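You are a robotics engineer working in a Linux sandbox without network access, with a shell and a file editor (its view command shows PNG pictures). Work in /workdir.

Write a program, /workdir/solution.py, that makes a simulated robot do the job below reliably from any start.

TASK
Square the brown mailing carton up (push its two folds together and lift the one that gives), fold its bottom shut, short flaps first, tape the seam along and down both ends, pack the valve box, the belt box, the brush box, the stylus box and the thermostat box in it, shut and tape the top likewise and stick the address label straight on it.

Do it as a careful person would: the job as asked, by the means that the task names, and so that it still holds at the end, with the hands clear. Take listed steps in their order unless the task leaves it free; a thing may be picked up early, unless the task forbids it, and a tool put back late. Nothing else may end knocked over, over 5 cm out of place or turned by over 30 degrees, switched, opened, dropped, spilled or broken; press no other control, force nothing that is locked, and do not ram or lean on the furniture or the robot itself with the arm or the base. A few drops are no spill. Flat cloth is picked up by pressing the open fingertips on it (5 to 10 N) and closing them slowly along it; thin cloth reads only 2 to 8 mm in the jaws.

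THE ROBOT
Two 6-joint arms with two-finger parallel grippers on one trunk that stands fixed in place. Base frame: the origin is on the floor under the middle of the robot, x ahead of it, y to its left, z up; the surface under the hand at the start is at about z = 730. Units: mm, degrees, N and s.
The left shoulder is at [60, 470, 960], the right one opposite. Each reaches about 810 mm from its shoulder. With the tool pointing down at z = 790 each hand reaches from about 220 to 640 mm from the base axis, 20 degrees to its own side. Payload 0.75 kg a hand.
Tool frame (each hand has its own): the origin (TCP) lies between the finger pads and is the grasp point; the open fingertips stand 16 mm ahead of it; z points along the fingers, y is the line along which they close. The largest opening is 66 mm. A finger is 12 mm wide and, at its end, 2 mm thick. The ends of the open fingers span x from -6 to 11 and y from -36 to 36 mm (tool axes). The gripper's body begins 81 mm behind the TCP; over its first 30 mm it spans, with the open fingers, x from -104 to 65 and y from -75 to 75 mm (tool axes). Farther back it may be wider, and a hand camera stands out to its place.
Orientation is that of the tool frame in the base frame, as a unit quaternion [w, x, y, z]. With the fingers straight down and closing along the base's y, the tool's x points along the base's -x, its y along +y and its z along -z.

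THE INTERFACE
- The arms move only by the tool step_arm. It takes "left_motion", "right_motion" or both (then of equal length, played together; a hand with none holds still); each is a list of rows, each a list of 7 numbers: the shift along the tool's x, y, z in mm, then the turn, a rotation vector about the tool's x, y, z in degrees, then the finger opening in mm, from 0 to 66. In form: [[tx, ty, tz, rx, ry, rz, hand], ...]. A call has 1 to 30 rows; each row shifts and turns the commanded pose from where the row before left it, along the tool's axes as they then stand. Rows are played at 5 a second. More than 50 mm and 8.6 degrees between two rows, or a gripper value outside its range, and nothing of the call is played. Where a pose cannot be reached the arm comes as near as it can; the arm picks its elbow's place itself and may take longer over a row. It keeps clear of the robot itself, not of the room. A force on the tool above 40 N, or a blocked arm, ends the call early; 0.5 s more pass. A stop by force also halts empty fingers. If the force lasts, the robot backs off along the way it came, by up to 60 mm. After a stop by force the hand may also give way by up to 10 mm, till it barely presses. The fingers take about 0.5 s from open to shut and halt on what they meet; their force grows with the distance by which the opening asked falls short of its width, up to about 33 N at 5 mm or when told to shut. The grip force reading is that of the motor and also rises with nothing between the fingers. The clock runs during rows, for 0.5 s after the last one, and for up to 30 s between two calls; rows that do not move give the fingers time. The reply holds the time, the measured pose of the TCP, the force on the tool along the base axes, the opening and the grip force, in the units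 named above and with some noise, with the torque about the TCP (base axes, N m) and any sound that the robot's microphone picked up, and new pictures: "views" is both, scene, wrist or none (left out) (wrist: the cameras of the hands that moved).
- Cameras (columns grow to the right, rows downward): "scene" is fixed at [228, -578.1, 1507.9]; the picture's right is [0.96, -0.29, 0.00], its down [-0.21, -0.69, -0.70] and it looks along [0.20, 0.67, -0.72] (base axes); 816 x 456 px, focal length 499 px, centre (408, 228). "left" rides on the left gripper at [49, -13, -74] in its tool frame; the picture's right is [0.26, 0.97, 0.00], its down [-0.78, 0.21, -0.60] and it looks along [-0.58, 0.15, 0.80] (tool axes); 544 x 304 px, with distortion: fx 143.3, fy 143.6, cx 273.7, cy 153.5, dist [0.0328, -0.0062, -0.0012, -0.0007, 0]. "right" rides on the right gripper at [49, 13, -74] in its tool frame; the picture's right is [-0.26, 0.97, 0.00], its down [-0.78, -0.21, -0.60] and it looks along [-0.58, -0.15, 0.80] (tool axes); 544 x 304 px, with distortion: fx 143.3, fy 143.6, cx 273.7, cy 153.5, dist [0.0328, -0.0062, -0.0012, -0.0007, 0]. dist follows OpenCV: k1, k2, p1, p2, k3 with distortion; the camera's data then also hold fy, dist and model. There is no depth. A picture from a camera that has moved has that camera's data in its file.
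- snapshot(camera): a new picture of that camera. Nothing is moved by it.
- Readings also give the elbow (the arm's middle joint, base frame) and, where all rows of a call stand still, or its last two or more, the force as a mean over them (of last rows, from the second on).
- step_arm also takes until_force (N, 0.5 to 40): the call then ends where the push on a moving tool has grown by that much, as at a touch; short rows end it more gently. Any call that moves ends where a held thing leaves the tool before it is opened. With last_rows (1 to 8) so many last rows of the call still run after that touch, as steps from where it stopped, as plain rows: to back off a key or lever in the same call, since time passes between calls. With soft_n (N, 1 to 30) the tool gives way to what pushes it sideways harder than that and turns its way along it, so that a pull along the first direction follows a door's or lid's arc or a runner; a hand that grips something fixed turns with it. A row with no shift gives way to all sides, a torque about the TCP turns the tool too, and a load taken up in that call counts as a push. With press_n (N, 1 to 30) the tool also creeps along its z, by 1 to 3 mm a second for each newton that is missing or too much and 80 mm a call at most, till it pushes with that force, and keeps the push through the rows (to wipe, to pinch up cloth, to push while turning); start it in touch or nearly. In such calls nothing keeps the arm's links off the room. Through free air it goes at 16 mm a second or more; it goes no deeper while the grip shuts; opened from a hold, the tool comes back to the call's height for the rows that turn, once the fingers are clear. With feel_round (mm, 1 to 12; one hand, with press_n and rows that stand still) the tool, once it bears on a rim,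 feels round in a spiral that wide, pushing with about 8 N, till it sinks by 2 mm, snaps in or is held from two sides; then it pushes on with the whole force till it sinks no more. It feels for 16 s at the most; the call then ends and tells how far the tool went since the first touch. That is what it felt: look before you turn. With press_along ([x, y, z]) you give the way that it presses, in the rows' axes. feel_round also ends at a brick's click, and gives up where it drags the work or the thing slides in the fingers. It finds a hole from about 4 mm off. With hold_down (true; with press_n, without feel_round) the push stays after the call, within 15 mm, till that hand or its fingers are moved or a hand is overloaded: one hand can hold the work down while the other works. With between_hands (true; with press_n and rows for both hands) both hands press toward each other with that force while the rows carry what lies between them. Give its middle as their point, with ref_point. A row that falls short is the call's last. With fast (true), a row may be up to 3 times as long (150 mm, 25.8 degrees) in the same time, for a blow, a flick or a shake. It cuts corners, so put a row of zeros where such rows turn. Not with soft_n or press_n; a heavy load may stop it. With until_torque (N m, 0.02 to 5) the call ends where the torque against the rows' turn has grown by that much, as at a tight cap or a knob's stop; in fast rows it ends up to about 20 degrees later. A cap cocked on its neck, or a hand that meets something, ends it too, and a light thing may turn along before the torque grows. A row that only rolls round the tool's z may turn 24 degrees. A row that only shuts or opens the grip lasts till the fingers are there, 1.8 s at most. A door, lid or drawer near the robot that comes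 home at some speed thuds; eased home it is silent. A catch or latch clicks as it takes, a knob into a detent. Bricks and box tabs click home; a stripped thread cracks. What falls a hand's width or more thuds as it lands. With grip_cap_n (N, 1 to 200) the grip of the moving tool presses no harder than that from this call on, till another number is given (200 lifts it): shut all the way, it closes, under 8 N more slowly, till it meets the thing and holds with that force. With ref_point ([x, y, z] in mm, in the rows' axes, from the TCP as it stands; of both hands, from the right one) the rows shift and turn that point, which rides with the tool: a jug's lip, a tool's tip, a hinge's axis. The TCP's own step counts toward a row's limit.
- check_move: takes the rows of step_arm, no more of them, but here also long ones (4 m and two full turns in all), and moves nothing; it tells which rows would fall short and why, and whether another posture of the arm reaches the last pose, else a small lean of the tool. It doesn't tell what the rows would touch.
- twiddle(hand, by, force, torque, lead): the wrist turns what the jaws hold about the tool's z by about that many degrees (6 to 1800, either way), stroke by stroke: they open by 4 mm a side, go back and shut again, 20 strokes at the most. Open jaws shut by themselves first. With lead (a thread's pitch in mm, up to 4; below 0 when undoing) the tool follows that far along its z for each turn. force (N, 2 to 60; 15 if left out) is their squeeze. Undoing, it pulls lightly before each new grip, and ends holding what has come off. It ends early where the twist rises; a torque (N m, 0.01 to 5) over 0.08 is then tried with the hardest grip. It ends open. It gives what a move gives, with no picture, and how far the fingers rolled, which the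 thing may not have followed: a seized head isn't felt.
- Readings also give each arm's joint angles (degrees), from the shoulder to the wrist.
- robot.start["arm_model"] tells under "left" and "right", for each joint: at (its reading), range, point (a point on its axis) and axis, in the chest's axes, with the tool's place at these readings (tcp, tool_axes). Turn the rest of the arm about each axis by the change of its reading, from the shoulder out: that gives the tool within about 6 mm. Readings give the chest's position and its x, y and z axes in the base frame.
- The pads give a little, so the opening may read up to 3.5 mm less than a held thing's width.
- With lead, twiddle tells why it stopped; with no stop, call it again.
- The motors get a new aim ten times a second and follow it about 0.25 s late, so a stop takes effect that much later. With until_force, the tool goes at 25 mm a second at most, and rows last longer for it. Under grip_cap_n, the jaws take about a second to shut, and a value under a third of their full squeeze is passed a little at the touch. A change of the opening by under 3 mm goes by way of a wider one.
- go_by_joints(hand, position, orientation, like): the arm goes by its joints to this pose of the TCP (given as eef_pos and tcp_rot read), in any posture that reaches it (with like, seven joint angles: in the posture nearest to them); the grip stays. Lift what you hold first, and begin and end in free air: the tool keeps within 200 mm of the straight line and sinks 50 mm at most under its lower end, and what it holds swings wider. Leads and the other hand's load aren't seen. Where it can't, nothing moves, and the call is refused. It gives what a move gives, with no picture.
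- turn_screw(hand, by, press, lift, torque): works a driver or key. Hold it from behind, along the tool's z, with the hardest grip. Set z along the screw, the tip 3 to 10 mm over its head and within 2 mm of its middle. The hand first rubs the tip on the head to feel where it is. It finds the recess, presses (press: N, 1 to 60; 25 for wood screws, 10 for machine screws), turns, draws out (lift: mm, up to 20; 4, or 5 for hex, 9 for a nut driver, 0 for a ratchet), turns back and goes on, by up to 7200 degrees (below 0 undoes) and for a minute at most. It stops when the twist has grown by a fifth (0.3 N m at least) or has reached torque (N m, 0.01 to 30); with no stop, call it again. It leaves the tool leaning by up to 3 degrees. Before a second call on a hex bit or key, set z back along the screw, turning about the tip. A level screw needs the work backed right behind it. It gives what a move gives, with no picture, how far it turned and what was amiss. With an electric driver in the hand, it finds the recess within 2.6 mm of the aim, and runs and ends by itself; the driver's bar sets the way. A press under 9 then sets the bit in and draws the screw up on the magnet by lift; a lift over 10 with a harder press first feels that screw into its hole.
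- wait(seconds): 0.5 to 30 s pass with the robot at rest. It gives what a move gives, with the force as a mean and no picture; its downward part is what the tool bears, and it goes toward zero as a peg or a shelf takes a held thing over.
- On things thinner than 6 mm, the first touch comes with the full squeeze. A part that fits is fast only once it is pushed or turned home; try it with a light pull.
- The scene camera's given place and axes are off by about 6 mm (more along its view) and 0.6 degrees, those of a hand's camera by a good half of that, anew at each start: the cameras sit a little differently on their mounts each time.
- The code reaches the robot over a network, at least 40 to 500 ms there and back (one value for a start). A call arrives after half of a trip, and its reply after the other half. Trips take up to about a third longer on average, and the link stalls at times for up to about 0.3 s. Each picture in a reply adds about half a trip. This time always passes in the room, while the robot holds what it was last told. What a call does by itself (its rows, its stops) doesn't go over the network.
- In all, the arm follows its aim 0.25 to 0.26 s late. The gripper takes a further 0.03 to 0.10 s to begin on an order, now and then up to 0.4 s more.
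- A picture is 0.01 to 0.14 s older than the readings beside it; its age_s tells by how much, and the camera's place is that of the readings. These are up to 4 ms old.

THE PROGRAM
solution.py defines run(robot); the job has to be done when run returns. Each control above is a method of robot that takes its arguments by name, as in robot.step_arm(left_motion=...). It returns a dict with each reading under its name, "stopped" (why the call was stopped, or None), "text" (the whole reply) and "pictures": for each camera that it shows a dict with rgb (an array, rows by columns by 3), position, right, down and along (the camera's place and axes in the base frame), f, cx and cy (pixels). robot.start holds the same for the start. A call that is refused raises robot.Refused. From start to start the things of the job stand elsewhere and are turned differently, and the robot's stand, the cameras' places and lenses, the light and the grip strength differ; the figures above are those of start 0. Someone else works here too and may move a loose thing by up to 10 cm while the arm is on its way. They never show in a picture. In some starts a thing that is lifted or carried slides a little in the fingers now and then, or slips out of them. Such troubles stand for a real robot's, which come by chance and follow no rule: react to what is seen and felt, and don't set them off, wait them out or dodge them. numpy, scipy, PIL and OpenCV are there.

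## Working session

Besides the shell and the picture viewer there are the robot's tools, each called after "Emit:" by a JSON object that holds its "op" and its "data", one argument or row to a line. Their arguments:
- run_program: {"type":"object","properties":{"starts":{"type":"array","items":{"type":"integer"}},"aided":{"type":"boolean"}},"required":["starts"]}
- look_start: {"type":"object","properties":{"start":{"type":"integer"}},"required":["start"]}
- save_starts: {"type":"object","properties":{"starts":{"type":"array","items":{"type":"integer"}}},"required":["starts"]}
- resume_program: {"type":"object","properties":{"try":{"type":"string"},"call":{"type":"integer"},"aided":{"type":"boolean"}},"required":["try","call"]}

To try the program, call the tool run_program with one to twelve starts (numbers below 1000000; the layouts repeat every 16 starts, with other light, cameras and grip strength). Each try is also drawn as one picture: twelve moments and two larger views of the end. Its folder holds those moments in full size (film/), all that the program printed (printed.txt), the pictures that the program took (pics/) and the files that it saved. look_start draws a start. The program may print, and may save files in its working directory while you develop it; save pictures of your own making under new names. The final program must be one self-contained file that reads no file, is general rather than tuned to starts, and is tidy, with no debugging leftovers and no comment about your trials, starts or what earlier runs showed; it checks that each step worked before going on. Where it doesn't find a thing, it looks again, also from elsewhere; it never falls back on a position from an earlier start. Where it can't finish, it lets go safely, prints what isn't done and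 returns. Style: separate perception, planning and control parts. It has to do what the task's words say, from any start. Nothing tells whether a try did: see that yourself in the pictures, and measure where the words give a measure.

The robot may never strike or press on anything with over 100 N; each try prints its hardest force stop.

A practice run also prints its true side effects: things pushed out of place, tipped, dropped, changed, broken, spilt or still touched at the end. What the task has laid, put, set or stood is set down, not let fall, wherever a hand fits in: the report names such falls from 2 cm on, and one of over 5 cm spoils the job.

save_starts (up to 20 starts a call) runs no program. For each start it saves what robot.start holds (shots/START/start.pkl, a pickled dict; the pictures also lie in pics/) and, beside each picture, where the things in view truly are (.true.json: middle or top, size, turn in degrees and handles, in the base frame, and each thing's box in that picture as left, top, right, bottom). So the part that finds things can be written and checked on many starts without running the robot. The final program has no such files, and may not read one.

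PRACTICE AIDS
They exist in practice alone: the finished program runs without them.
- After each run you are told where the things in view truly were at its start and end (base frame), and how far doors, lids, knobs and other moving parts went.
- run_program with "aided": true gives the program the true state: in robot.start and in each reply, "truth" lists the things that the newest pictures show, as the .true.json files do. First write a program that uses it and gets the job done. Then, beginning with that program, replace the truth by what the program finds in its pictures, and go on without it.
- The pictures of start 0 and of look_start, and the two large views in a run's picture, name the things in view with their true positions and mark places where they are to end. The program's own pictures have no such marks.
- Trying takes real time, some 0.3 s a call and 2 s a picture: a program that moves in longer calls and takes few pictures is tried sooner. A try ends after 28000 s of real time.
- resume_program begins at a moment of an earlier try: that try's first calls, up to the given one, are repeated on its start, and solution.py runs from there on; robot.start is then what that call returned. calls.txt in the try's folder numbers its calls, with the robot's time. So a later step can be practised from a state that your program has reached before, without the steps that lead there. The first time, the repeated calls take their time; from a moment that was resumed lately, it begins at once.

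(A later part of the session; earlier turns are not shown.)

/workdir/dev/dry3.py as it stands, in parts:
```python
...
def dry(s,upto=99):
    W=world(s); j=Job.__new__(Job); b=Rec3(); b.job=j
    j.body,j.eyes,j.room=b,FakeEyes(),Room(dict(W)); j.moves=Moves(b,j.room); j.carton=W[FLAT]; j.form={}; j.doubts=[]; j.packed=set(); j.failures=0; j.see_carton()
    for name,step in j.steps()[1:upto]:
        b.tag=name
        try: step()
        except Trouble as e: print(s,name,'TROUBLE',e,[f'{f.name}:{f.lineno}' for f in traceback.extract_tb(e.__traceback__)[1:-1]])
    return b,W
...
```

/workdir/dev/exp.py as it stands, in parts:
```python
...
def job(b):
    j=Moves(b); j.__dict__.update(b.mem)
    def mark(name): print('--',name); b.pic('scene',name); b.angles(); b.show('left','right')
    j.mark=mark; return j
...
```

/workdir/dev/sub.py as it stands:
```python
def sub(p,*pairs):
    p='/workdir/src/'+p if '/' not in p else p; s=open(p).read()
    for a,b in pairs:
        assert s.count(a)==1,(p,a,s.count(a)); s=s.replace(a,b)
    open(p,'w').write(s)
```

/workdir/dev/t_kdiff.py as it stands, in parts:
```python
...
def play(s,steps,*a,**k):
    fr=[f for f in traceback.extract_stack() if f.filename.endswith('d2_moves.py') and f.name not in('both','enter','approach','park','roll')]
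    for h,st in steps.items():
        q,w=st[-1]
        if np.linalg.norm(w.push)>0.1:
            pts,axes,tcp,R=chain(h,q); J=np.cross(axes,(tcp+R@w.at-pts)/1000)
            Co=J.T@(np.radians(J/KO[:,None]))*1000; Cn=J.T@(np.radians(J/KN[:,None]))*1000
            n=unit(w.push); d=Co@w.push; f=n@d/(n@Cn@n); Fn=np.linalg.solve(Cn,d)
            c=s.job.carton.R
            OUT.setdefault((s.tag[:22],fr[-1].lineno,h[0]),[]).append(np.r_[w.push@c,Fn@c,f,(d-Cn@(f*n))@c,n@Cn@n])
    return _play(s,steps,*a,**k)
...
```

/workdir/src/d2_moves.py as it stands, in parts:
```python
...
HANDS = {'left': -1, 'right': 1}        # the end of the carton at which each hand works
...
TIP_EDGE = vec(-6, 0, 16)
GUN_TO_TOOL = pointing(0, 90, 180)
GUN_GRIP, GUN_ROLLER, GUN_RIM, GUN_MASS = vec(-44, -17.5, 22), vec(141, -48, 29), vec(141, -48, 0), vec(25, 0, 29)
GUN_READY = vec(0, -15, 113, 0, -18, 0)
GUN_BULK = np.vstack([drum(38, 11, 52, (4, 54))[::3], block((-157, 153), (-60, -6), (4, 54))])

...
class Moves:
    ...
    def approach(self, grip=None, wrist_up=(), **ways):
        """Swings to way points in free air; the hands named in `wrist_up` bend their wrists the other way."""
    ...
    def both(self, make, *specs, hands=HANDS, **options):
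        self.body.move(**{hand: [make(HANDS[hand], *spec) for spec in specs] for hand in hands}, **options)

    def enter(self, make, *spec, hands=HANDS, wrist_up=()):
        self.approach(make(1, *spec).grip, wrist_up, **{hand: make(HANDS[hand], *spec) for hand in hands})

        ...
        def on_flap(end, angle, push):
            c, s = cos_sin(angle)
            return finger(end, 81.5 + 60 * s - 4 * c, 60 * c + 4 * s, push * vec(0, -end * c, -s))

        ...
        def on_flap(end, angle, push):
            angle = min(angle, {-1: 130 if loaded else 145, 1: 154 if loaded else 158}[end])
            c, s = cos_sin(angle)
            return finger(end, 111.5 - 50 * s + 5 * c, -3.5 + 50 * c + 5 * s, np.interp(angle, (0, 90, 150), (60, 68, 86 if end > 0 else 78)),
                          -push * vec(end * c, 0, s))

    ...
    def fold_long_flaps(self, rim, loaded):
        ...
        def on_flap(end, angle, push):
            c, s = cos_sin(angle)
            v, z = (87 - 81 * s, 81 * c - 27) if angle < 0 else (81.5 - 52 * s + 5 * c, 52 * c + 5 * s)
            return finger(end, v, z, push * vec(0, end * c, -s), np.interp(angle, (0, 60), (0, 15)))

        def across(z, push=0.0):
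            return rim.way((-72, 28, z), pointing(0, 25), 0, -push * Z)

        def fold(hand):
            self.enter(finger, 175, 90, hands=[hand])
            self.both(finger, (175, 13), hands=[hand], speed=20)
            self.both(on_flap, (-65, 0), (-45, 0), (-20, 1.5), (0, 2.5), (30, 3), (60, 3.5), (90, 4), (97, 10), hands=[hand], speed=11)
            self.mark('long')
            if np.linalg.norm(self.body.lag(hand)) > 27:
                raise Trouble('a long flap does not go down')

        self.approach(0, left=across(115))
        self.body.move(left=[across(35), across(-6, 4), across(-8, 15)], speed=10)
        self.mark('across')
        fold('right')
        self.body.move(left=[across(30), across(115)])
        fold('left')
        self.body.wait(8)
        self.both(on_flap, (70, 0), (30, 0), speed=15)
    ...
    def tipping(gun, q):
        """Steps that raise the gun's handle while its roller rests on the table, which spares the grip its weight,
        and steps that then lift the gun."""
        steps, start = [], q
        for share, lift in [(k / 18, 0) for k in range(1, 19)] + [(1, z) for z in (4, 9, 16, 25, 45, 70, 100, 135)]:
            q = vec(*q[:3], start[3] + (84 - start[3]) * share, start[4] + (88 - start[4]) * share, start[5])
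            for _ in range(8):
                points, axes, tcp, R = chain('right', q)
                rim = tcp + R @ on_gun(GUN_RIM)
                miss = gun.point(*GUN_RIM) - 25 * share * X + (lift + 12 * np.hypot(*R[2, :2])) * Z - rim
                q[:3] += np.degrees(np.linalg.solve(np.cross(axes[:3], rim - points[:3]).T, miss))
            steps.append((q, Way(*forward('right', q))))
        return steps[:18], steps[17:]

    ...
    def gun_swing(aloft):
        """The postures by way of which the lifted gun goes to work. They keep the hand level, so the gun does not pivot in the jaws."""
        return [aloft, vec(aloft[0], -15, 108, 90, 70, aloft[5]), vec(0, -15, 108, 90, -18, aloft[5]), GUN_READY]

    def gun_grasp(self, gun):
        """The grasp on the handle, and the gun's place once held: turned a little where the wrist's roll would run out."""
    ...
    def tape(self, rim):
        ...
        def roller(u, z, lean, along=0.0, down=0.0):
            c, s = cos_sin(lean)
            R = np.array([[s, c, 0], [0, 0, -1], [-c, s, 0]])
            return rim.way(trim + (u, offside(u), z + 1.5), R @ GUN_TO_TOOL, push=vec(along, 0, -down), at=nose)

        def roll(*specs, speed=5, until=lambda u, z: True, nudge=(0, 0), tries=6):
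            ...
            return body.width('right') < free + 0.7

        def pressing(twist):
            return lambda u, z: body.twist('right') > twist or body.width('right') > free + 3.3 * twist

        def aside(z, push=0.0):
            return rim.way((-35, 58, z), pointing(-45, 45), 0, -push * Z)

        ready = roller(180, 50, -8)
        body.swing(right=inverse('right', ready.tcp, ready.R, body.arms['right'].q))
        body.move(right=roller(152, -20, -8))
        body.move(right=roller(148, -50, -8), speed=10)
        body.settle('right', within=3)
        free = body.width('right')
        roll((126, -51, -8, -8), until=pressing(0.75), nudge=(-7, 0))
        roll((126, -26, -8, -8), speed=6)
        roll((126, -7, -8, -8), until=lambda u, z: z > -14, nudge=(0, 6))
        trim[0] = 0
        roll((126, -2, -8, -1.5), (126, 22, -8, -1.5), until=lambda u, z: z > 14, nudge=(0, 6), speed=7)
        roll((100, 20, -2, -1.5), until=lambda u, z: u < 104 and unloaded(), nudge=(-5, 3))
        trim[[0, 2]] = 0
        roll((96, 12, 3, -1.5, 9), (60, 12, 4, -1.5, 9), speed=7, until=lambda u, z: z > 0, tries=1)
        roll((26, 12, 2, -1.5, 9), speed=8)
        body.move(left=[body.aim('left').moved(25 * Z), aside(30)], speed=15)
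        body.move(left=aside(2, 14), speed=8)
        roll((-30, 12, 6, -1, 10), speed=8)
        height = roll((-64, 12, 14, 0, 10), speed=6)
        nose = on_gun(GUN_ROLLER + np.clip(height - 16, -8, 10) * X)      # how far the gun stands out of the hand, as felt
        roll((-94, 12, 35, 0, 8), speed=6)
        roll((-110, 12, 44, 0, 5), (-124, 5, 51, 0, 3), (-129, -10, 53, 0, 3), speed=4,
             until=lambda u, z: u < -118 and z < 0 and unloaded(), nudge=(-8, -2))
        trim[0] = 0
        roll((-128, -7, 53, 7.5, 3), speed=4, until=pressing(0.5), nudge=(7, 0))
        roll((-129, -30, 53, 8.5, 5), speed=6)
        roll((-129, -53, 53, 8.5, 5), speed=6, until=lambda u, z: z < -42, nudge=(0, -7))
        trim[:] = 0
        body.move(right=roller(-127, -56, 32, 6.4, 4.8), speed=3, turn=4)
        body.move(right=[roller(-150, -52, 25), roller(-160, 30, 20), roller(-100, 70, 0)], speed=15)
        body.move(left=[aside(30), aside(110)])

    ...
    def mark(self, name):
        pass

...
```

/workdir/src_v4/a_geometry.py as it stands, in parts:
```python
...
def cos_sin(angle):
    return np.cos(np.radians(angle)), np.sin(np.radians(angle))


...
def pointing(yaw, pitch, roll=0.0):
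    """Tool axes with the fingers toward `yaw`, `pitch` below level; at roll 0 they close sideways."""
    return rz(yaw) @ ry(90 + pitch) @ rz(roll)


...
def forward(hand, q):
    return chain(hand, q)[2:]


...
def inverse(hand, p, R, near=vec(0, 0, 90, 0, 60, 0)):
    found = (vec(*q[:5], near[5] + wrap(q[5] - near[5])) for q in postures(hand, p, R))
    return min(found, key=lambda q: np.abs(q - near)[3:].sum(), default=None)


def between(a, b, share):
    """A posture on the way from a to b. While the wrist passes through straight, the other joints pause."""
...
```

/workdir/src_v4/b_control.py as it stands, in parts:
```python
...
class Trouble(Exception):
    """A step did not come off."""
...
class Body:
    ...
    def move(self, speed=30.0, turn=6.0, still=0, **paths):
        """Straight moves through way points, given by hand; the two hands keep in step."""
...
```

View /workdir/viz/m.png

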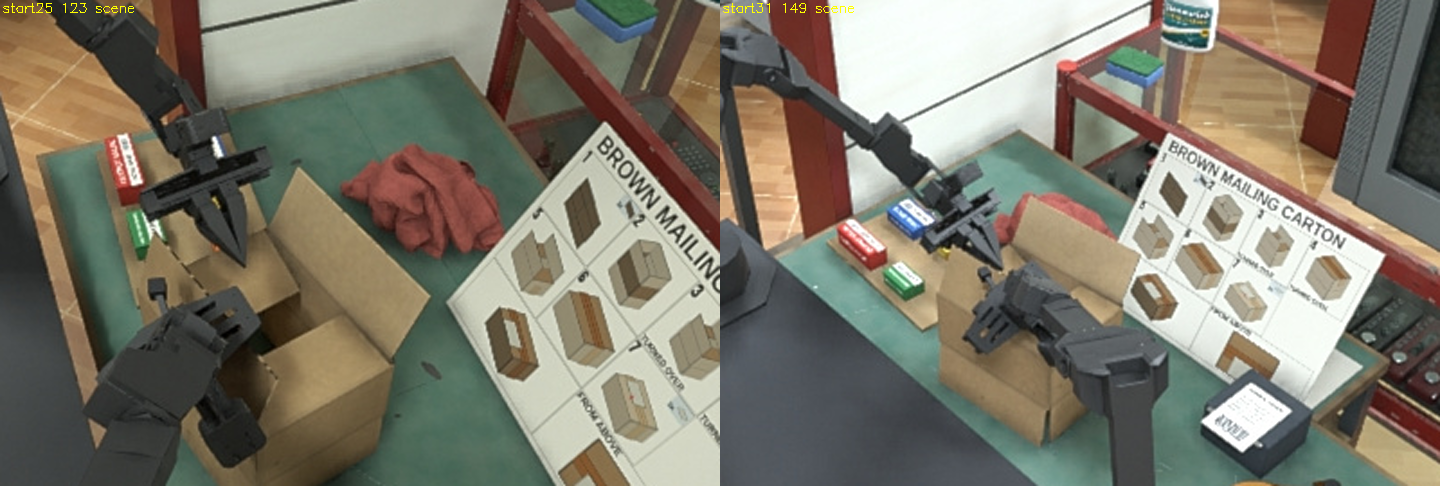

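```bash
cd /workdir/dev; cat > /tmp/e3.py <<'E'
from sub import sub
sub('d2_moves.py',
("""GUN_TO_TOOL = pointing(0, 90, 180)
GUN_GRIP, GUN_ROLLER, GUN_RIM, GUN_MASS = vec(-44, -17.5, 22), vec(141, -48, 29), vec(141, -48, 0), vec(25, 0, 29)
GUN_READY = vec(0, -15, 113, 0, -18, 0)
""","""GUN_SLANT = 18      # fingers that cross the handle aslant bear on more of its length, and so hold more torque
GUN_TO_TOOL = pointing(0, 90 + GUN_SLANT, 180)
GUN_GRIP, GUN_ROLLER, GUN_RIM, GUN_MASS = vec(-48, -17.5, 24), vec(141, -48, 29), vec(141, -48, 0), vec(25, 0, 29)
GUN_READY = vec(0, -15, 113, 0, -18 - GUN_SLANT, 0)
"""),
("start[4] + (88 - start[4]) * share","start[4] + (88 + GUN_SLANT - start[4]) * share"),
("(lift + 12 * np.hypot(*R[2, :2])) * Z","(lift + 12 * np.hypot(*(R @ GUN_TO_TOOL[2])[:2])) * Z"),
("vec(aloft[0], -15, 108, 90, 70, aloft[5])","vec(aloft[0], -15, 108, 90, 70 + GUN_SLANT, aloft[5])"),
("""        ready = roller(180, 50, -8)
""","""        ready = roller(180, 50, -20)
"""),
("""        body.move(right=roller(152, -20, -8))
        body.move(right=roller(148, -50, -8), speed=10)
""","""        body.move(right=roller(152, -20, -22))
        body.move(right=roller(148, -46, -22), speed=10)
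"""),
("""        roll((126, -51, -8, -8), until=pressing(0.75), nudge=(-7, 0))
        roll((126, -26, -8, -8), speed=6)
        roll((126, -7, -8, -8), until=lambda u, z: z > -14, nudge=(0, 6))
""","""        roll((126, -46, -22, -8.5), until=pressing(0.8), nudge=(-7, 0))
        roll((126, -22, -22, -9), speed=6)
        roll((126, -3, -22, -9), until=lambda u, z: z > -10, nudge=(0, 6))
"""),
("""        roll((126, -2, -8, -1.5), (126, 22, -8, -1.5), until""","""        roll((126, -2, -20, -1.5), (126, 22, -16, -1.5), until"""),
("""        roll((-94, 12, 35, 0, 8), speed=6)
        roll((-110, 12, 44, 0, 5), (-124, 5, 51, 0, 3), (-129, -10, 53, 0, 3), speed=4,
""","""        roll((-94, 12, 35, 0, 7), speed=6)
        roll((-110, 12, 44, 0, 4), (-124, 5, 52, 0, 2.5), (-129, -10, 57, 0, 2.5), speed=4,
"""),
("""        roll((-128, -7, 53, 7.5, 3), speed=4, until=pressing(0.5), nudge=(7, 0))
        roll((-129, -30, 53, 8.5, 5), speed=6)
        roll((-129, -53, 53, 8.5, 5), speed=6, until=lambda u, z: z < -42, nudge=(0, -7))
""","""        roll((-128, -7, 58, 8, 3), speed=4, until=pressing(0.55), nudge=(7, 0))
        roll((-128, -28, 59, 9.5, 5), speed=6)
        roll((-127, -48, 59, 10.5, 5), speed=6, until=lambda u, z: z < -38, nudge=(0, -7))
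"""),
("roller(-127, -56, 32, 6.4, 4.8)","roller(-127, -54, 36, 6.4, 4.8)"),
("""            v, z = (87 - 81 * s, 81 * c - 27) if angle < 0 else (81.5 - 52 * s + 5 * c, 52 * c + 5 * s)
""","""            radius = np.interp(angle, (-45, 0, 45, 90), (54, 60, 64, 56))
            v, z = (87 - 81 * s, 81 * c - 81 + radius) if angle < 0 else (81.5 - radius * s + 5 * c, radius * c + 5 * s)
"""),
("""        def across(z, push=0.0):
            return rim.way((-72, 28, z), pointing(0, 25), 0, -push * Z)

        def fold(hand):
            self.enter(finger, 175, 90, hands=[hand])
            self.both(finger, (175, 13), hands=[hand], speed=20)
            self.both(on_flap, (-65, 0), (-45, 0), (-20, 1.5), (0, 2.5), (30, 3), (60, 3.5), (90, 4), (97, 10), hands=[hand], speed=11)
            self.mark('long')
            if np.linalg.norm(self.body.lag(hand)) > 27:
                raise Trouble('a long flap does not go down')

        self.approach(0, left=across(115))
        self.body.move(left=[across(35), across(-6, 4), across(-8, 15)], speed=10)
        self.mark('across')
        fold('right')
        self.body.move(left=[across(30), across(115)])
        fold('left')
""","""        def across(z, down=0.0, back=0.0):
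            return rim.way((-72, 26, z), pointing(0, 25), 0, vec(0, -back, -down))

        def fold(hand, **holding):
            self.enter(finger, 175, 90, hands=[hand])
            self.both(finger, (175, 13), hands=[hand], speed=20)
            self.body.move(**{hand: [on_flap(HANDS[hand], *step) for step in arc]}, **holding, speed=11)
            self.mark('long')
            if np.linalg.norm(self.body.lag(hand)) > 30 or self.body.lag(hand)[2] < -9:
                raise Trouble('a long flap does not go down')

        arc = (-65, 0), (-45, 0), (-20, 1.5), (0, 2.5), (30, 3), (60, 3.5), (90, 4), (97, 10)
        self.approach(0, left=across(115))
        self.body.move(left=[across(35), across(-6, 4), across(-8, 15)], speed=10)
        self.mark('across')
        fold('right', left=[across(-8, 15, push * cos_sin(angle)[0]) for angle, push in arc])
        self.body.move(left=[across(30), across(115)])
        fold('left')
"""))
E
PYTHONPATH=/workdir/dev python3 /tmp/e3.py; cat > gchk.py <<'E'
from dry3 import *
for s in map(int,sys.argv[1:]):
    b,W=dry(s,2); m=b.job.moves
    g,held=m.gun_grasp(W[GUN]); q=inverse('right',g.tcp,g.R); tip,lift=m.tipping(held,q)
    def nz(q): R=forward('right',q)[1]; return round(np.degrees(np.arcsin((R@GUN_TO_TOOL[2])[2])))
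    path=m.gun_swing(lift[-1][0]); o=[nz(between(a,c,t)) for a,c in zip(path,path[1:]) for t in (0,.25,.5,.75)]+[nz(path[-1])]
    print(s,'gun',W[GUN].origin[:2].round(),round(W[GUN].yaw),'q',q.round(),'aloft',lift[-1][0].round(),'n',nz(lift[0][0]),o)
print(JOINT_LOW,JOINT_HIGH)
E
python3 gchk.py 0 1 2 5 8 12 15
```

```text
0 gun [ 440. -430.] -14 q [   3.   32.  111.    6.   55. -168.] aloft [ -29.   22.  107.   84.  106. -168.] n 7 [9, 10, 10, 8, 5, 6, 7, 7, 6, 5, 1, -5, -10]
1 gun [ 584. -379.] -5 q [   8.   54.   65.    4.   79. -169.] aloft [ -15.   44.   70.   84.  106. -169.] n 9 [9, 10, 9, 7, 5, 6, 6, 6, 6, 5, 1, -5, -10]Traceback (most recent call last):
  File "/workdir/dev/gchk.py", line 4, in <module>
    g,held=m.gun_grasp(W[GUN]); q=inverse('right',g.tcp,g.R); tip,lift=m.tipping(held,q)
           ~~~~~~~~~~~^^^^^^^^
  File "/workdir/src/d2_moves.py", line 419, in gun_grasp
    raise Trouble('the tape gun is out of reach')
exp.Trouble: the tape gun is out of reach
```

```bash
cd /workdir; ls; wc -l src/*.py; cat solution.py; cat dev/exp.py; cat dev/full.py
```

```text
crop.py
dev
last.sh
mont.py
ov.py
pics
rep.sh
runs
shots
solution.py
src
src_v1
src_v2
src_v3
src_v4
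start0
viz
  147 src/a_geometry.py
  239 src/b_control.py
  275 src/c1_vision.py
  152 src/c2_eyes.py
  138 src/d1_layout.py
  586 src/d2_moves.py
  278 src/e_job.py
 1815 total
import sys; sys.path.insert(0,'/workdir/dev')
from full import *
run=runner(pics=('peeled','a','c','e'),patience=4)
"""Development harness: loads the parts in src/ and adds logging, checkpoints and truth printing."""
import glob, pickle, copy, os, traceback
for _f in sorted(glob.glob('/workdir/src/*.py')): exec(compile(open(_f).read(),_f,'exec'))
np.set_printoptions(precision=1, suppress=True, linewidth=200)
V=vec
CAL={0:{'left':V(1.1,.3,-.8,-2.6,1.9,-.2, 0,-.2,0,-.1,-1.1,2.2),'right':V(.4,.7,-.7,-.6,.4,-1.1, 0,.4,0,.7,.6,-1.4)},
     3:{'left':V(2.2,-.2,-.2,-5.1,1.2,-1.5, .2,.2,0,-3.5,2.3,1.2),'right':V(-1,.1,-.2,2.8,1.5,-.2, .2,0,0,-.6,.2,-2.4)}}
def unjpg(b): return cv2.imdecode(np.frombuffer(b,np.uint8),1)[...,::-1].copy()
class Jpg:
    def __init__(s,rgb): s.b=cv2.imencode('.jpg',np.ascontiguousarray(rgb[...,::-1]),[cv2.IMWRITE_JPEG_QUALITY,95,cv2.IMWRITE_JPEG_SAMPLING_FACTOR,cv2.IMWRITE_JPEG_SAMPLING_FACTOR_444])[1].tobytes()
    def __reduce__(s): return unjpg,(s.b,)
class Tap:
    """Counts and logs the calls."""
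    def __init__(s,robot,n=0): s.robot=robot; s.n=n; s.start=robot.start; s.Refused=robot.Refused; s.log=[dict(robot.start,n=n)]; s.truth={}; s.see(robot.start)
    def see(s,r):
        s.now=r.get('truth',[])
        for t in s.now: s.truth[t['name']]=t
    def __getattr__(s,k):
        f=getattr(s.robot,k)
        def g(**kw):
            r=f(**kw); s.n+=1; s.log.append(dict(r,n=s.n,call=k,kw=kw,pictures={c:dict(p,rgb=Jpg(p['rgb'])) for c,p in r.get('pictures',{}).items()})); s.see(r); return r
        return g
class Dev(Body):
    def __init__(s,robot,cal=None,state=None):
        Body.__init__(s,Tap(robot))
        if state:
            d=pickle.load(open(glob.glob(f'/workdir/runs/{state[0]}*/ck_{state[1]}.pkl')[0],'rb'))
            s.arms,s.robot.n,s.reply,s.mem=d['arms'],d['n'],d['reply'],d['mem']
        else:
            s.mem={}
            for h in SIDE:
                if cal is not None: s.arms[h].offset=CAL[cal][h][:6]
                s.anchor(h)
    def ck(s,name):
        pickle.dump(dict(arms=s.arms,n=s.robot.n,reply={k:v for k,v in s.reply.items() if k!='pictures'},mem=s.mem),open(f'ck_{name}.pkl','wb')); print('checkpoint',name,'call',s.robot.n)
    def pic(s,c,name=''):
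        r=s.robot.snapshot(camera=c); cv2.imwrite(f'v{s.robot.n:03d}_{c}{name}.png',r['pictures'][c]['rgb'][...,::-1]); return r
    def show(s,*hands,tag=''):
        o=[]
        for h in hands:
            a=s.aim(h); w=s.where(h,a.at); o+=[h[0],'p',w.p,'dp',w.p-a.p,'dR',rotvec(w.R@a.R.T).round(),'F',s.force(h).round(),'w',s.width(h)]
        print(s.robot.n,tag,*o)
    def thing(s,name):
        for k,t in s.robot.truth.items():
            if k.endswith(name): return t
    def angles(s):
        d={t['name'][21:].replace(' flap','').replace(' bottom','B').replace(' top','T').replace(' wall','W'):round(t['now'],1) for t in s.robot.now if 'now' in t}
        c=[t for t in s.robot.now if t['name'].endswith('carton')]
        print('    ',' '.join(f'{k}={d[k]:g}' for k in sorted(d,key=lambda k:k[::-1])))
def experiment(cal=None,state=None):
    def deco(f):
        def run(robot):
            b=Dev(robot,cal,state)
            try: f(b)
            except Trouble as e: print('TROUBLE',e); print(''.join(traceback.format_tb(e.__traceback__)[1:2])); b.pic('scene')
            finally: pickle.dump(b.robot.log,open('log.pkl','wb'))
        return run
    return deco
HAND=np.array([(x,y,z) for x in(-15,15) for y in(-75,0,75) for z in(-81,-111)]+[(x,y,z) for x in(-104,-60) for y in(-21,21) for z in(-92,-128)]+[(65,y,z) for y in(-25,25) for z in(-66,-111)]+[(x,y,z) for x,y in((40,0),(-40,0),(0,40),(0,-40)) for z in(-140,-200,-235)],float)
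def boxdist(P,lo,hi):
    d=np.maximum(lo-P,P-hi); return np.where(d.max(1)>0,np.linalg.norm(np.maximum(d,0),axis=1),d.max(1)).min()
class Dry(Dev):
    """Kinematics only: prints the joint angles and clearances of each move."""
    feeder=V(559,-280,0); quiet=False
    def __init__(s,state=None):
        if state: d=pickle.load(open(glob.glob(f'/workdir/runs/{state[0]}*/ck_{state[1]}.pkl')[0],'rb')); s.arms,s.mem,s.reply=d['arms'],d['mem'],d['reply']
        else:
            s.arms={h:Arm(h) for h in SIDE}; s.mem={}
            for h,a in s.arms.items(): a.q=PARK[h]; a.aim=Way(*forward(h,a.q))
        s.robot=s; s.n=0; s.t=0; s.sounds=[]
    def play(s,steps,still=0,**o):
        n=max(map(len,steps.values())); s.t+=n/5+.7; pts={}
        for h,a in s.arms.items():
            Q=[q for q,_ in steps.get(h,[(a.q,0)])]; Q+=Q[-1:]*(n-len(Q)); pts[h]=np.array([p+HAND@R.T for p,R in (forward(h,q) for q in Q)])
        gap=min(np.linalg.norm(l[:,None]-r[None],axis=2).min() for l,r in zip(pts['left'],pts['right']))
        fr=[f for f in traceback.extract_stack() if f.filename.endswith(('d_job.py','solution.py')) and f.name not in('both','enter','approach','park')][-1]
        for h,st in steps.items():
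            a=s.arms[h]; Q=np.array([a.q]+[q for q,_ in st]); a.q,a.aim=st[-1]; P=pts[h].reshape(-1,3)
            c=dict(table=P[:,2].min()-730,slab=boxdist(P,V(-400,-700,0),V(170,700,833)),feeder=boxdist(P,s.feeder+V(-60,-62,0),s.feeder+V(85,62,805)),hands=gap)
            w=[f'{k}={v:.0f}' for k,v in c.items() if v<(20 if k!='hands' else 33)]
            if Q[:,2].min()<50: w+=[f'q3={Q[:,2].min():.0f}']
            if np.abs(Q[:,4]).min()<12 and traceback.extract_stack()[-2].name!='swing': w+=['q5~0']
            if np.abs(Q[:,[3,5]]).max()>165: w+=['limit']
            if np.abs(np.diff(Q,axis=0)).max()>14: w+=[f'step={np.abs(np.diff(Q,axis=0)).max():.0f}']
            if w or not s.quiet: print(fr.name[:12],fr.lineno,h[0],len(st),a.q.round(),*w)
    def joints(s,h): return s.arms[h].q
    def wait(s,seconds): s.t+=seconds
    def pic(s,*a): pass
    def ck(s,*a): pass
    def show(s,*a,**k): pass
    def angles(s): pass
    def thing(s,n): pass
_experiment=experiment
def experiment(cal=None,state=None):
    def deco(f):
        if f.__module__=='__main__': f(Dry(state))
        return _experiment(cal,state)(f)
    return deco
def gunpose(b,C,G):
    t=b.thing('gun'); d=G.T@(V(*t['handles'][0])-V(*t['centre'])); c=G.T@(V(*t['centre'])-C)
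    L=np.degrees(np.arctan2(-d[0],d[2]))-10.6; co,s=cos_sin(L)
    heard=[l for r in b.robot.log[getattr(b,'_h',0):] for l in r.get('text','').split('\n') if l.startswith('heard')]
    b._h=len(b.robot.log); print('     gun roller',V(c[0]+141*s-48*co,c[1]-1.5*d[1],c[2]-141*co-48*s),'lean',round(L,1),heard)
Dev.gunpose=gunpose; Dry.gunpose=lambda *a:None
def true_place(b,z,guess):
    if isinstance(b,Dry): return Place(V(*guess[:2],z),guess[2])
    b.pic('scene'); t=b.thing('carton'); c=V(*t['centre']); c+=heading(t['yaw']+90)*(81.5 if c[2]>830 else -81.5); print('   carton',c[:2],t['yaw'],end=''); b.angles()
    return Place(V(*c[:2],z),t['yaw'])
def job(b):
    j=Moves(b); j.__dict__.update(b.mem)
    def mark(name): print('--',name); b.pic('scene',name); b.angles(); b.show('left','right')
    j.mark=mark; return j
def save(j,name):
    j.body.mem={k:v for k,v in j.__dict__.items() if k not in('body','eyes','mark')}; j.body.ck(name)
at=lambda p,z:Place(V(p[0],p[1],z),p[2])
Dry.quiet=True
Dry.snapshot=lambda *a,**k:None
"""Runs the job with logging, overlays and checkpoints."""
import sys; sys.path.insert(0,'/workdir/dev')
from data import *
import exp, io, time
SH={'FLAT':FLAT,'TABLE':TABLE,'BOARD':BOARD,'LABEL':LABEL,'GUN':GUN,**BOX_SHAPES}; SN={id(v):k for k,v in SH.items()}
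fmt=lambda p:'none' if p is None else f'({p.origin[0]:.0f},{p.origin[1]:.0f},{p.yaw:.1f})'
class P(pickle.Pickler):
    def persistent_id(s,o): return SN.get(id(o)) or ('robot' if isinstance(o,Tap) else None)
class U(pickle.Unpickler):
    def persistent_load(s,k): return SH.get(k) or s.tap
    def find_class(s,m,n): return getattr(exp,n) if m=='exp' else super().find_class(m,n)
TAP=[None]
def angles():
    d={t['name'][21:].replace(' flap','').replace(' bottom','B').replace(' top','T').replace(' wall','W').replace('left','l').replace('right','r').replace('front','f').replace('back','b'):round(t['now']) for t in TAP[0].now if 'now' in t}
    return ' '.join(f'{k}={d[k]}' for k in sorted(d,key=lambda k:k[::-1]))
def true_of(shape):
    T=TAP[0].truth; n=SN.get(id(shape))
    try:
        if n=='FLAT': return flat_truth(T)
        if n: t=T[{'LABEL':'address label','GUN':'red tape gun'}.get(n,n+' box')]; return Place(t['centre'],t['yaw'])
        t=T['brown mailing carton']; c=V(*t['centre'])
        if c[2]>750: c+=heading(t['yaw']+90)*(81.5 if c[2]>830 else -81.5)
        return Place(c,t['yaw'])
    except KeyError: return None
def true_carton(T):
    n='brown mailing carton'; g=lambda k:T.get(n+' '+k,{}).get('now',np.nan); t=T[n]; c=V(*t['centre']); lw=g('left wall')
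    if c[2]<750: return Place(V(*(c+80*cos_sin(lw)[0]*heading(t['yaw']))[:2],730),t['yaw']),dict(skew=90-lw)
    head=c[2]>830; s=1 if head else -1; c=c+81.5*heading(t['yaw']+s*lw); k='bottom' if head else 'top'
    return Place(V(*c[:2],730),t['yaw']),dict(skew=s*(90-lw),left=g(f'left {k} flap'),right=g(f'right {k} flap'),near=g(f"{'front' if head else 'back'} {k} flap"),far=g(f"{'back' if head else 'front'} {k} flap"))
def overlay(views,things):
    ims=[cv2.resize(draw(v,things),(544,304),interpolation=cv2.INTER_AREA) for v in views]; cv2.imwrite(f'o{TAP[0].n:03d}.jpg',np.hstack(ims))
_match=Eyes.match
def match(views,shape,guess,*a):
    r=_match(views,shape,guess,*a)
    if len(views)<6:
        if id(shape) in SN: print(f'  {TAP[0].n} see {SN[id(shape)]} {fmt(r[0])} {r[1]:.2f} {r[2]} guess {fmt(guess)} true {fmt(true_of(shape))}')
        overlay(views,{shape:r[0]})
    return r
Eyes.match=staticmethod(match)
_carton=Eyes.carton
def carton(s,views,form,guess,*a):
    r=_carton(s,views,form,guess,*a)
    if form:
        try: p,tf=true_carton(TAP[0].truth); t=f'true {fmt(p)} '+' '.join(f'{v:.0f}' for v in tf.values())
        except Exception: t=''
        if r: sh=carton_shape(r[1]); overlay(views,{sh:r[0]}); print(f'  {TAP[0].n} carton {fmt(r[0])}',*[round(r[1][k]) for k in SPREADS if k in form],'%.2f %d'%agreement(views,sh,r[0]),'guess',fmt(guess),t)
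        else: print(f'  {TAP[0].n} carton NOT FOUND',t)
    return r
Eyes.carton=carton
_shoot=Eyes.shoot
def shoot(s,*c):
    vs=_shoot(s,*c)
    for v in vs: v.raw=v.rgb.astype(np.uint8)
    return vs
Eyes.shoot=shoot
PICS=set()
def mark(s,name):
    b=s.body; o=[]
    if name in PICS: r=b.robot.snapshot(camera='scene'); cv2.imwrite(f'v{b.robot.n:03d}_scene{name}.png',r['pictures']['scene']['rgb'][...,::-1]); o=[angles()]
    if name in ('peeled','a','c','e'): b.robot.snapshot(camera='right'); b.robot.snapshot(camera='left'); o.append(str({k:v for k,v in b.robot.truth.get('address label',{}).items() if k in('centre','yaw')}))
    if name=='gun':
        if s.body.arms['right'].q[3]==0: b.robot.snapshot(camera='right')
        return
    if len(name)<15:
        for h in SIDE: a=b.aim(h); w=b.where(h,a.at); o+=[h[0],'dp',(w.p-a.p).round(),'F',b.force(h).round(),b.width(h)]
    print(' ',b.robot.n,'--',name,*o)
Moves.mark=mark
_taped=Eyes.taped
def taped(views,rim):
    r=_taped(views,rim); print('   taped %.2f'%r); return r
Eyes.taped=staticmethod(taped)
class Stop(Exception): pass
def runner(state=None,until=None,pics=(),extra=None,hook=None,patience=99):
    def run(robot):
        tap=TAP[0]=Tap(robot); PICS.update(pics); out=sys.stdout; sys.stdout=open('dev.txt','w',buffering=1); first=0; seen=set(); count=[0]
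        st=state(robot) if callable(state) else state
        if st:
            u=U(open(glob.glob(f'/workdir/runs/{st[0]}*/ck_{st[1]}.pkl')[0],'rb')); u.tap=tap; job,tap.n,first=u.load()
        else: job=Job(tap)
        def begin(m,k,name):
            if until is not None and k>=until: raise Stop()
            print(f'STEP {k} {name} call {tap.n} t={job.body.reply["clock"]:.0f}')
            r=job.body.reply; job.body.reply={k:v for k,v in r.items() if k!='pictures'}; job.views=[]
            P(open(f'ck_{k}.pkl' if k not in seen else f'ck_{k}_{tap.n}.pkl','wb')).dump((job,tap.n,k)); seen.add(k)
            if hook: hook(job,k)
        Moves.begin=begin
        def let_go(m):
            e=sys.exc_info(); print('   at',[f'{f.name}:{f.lineno}' for f in traceback.extract_tb(e[2])[1:]],'call',tap.n); print('trouble',tap.n,str(e[1])[:90],file=out)
            tap.snapshot(camera='scene'); print('  ',angles()); count[0]+=1
            if count[0]>patience: raise Stop()
            return _let_go(m)
        Moves.let_go=let_go
        try:
            if extra: extra(job)
            else: print('UNDONE',len(job.run(first)),file=out)
            print('END',tap.n,job.body.reply['clock'])
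        except Stop: print('STOPPED',tap.n)
        except Exception as e:
            print('FAILED',repr(e),[f'{f.name}:{f.lineno}' for f in traceback.extract_tb(e.__traceback__)[1:]]); print('FAILED',repr(e),file=out)
        finally: pickle.dump(tap.log,open('log.pkl','wb')); sys.stdout=out
    return run
_let_go=Moves.let_go
def by_clock(*options):
    def pick(robot):
        def t(o):
            u=U(open(glob.glob(f'/workdir/runs/{o[0]}*/ck_{o[1]}.pkl')[0],'rb')); u.tap=None; r=u.load()[0].body.reply
            return abs(r['clock']-robot.start['clock'])+np.abs(V(*r['left_eef_pos'])-robot.start.get('left_eef_pos',r['left_eef_pos'])).sum()
        return min(options,key=t)
    return pick
```

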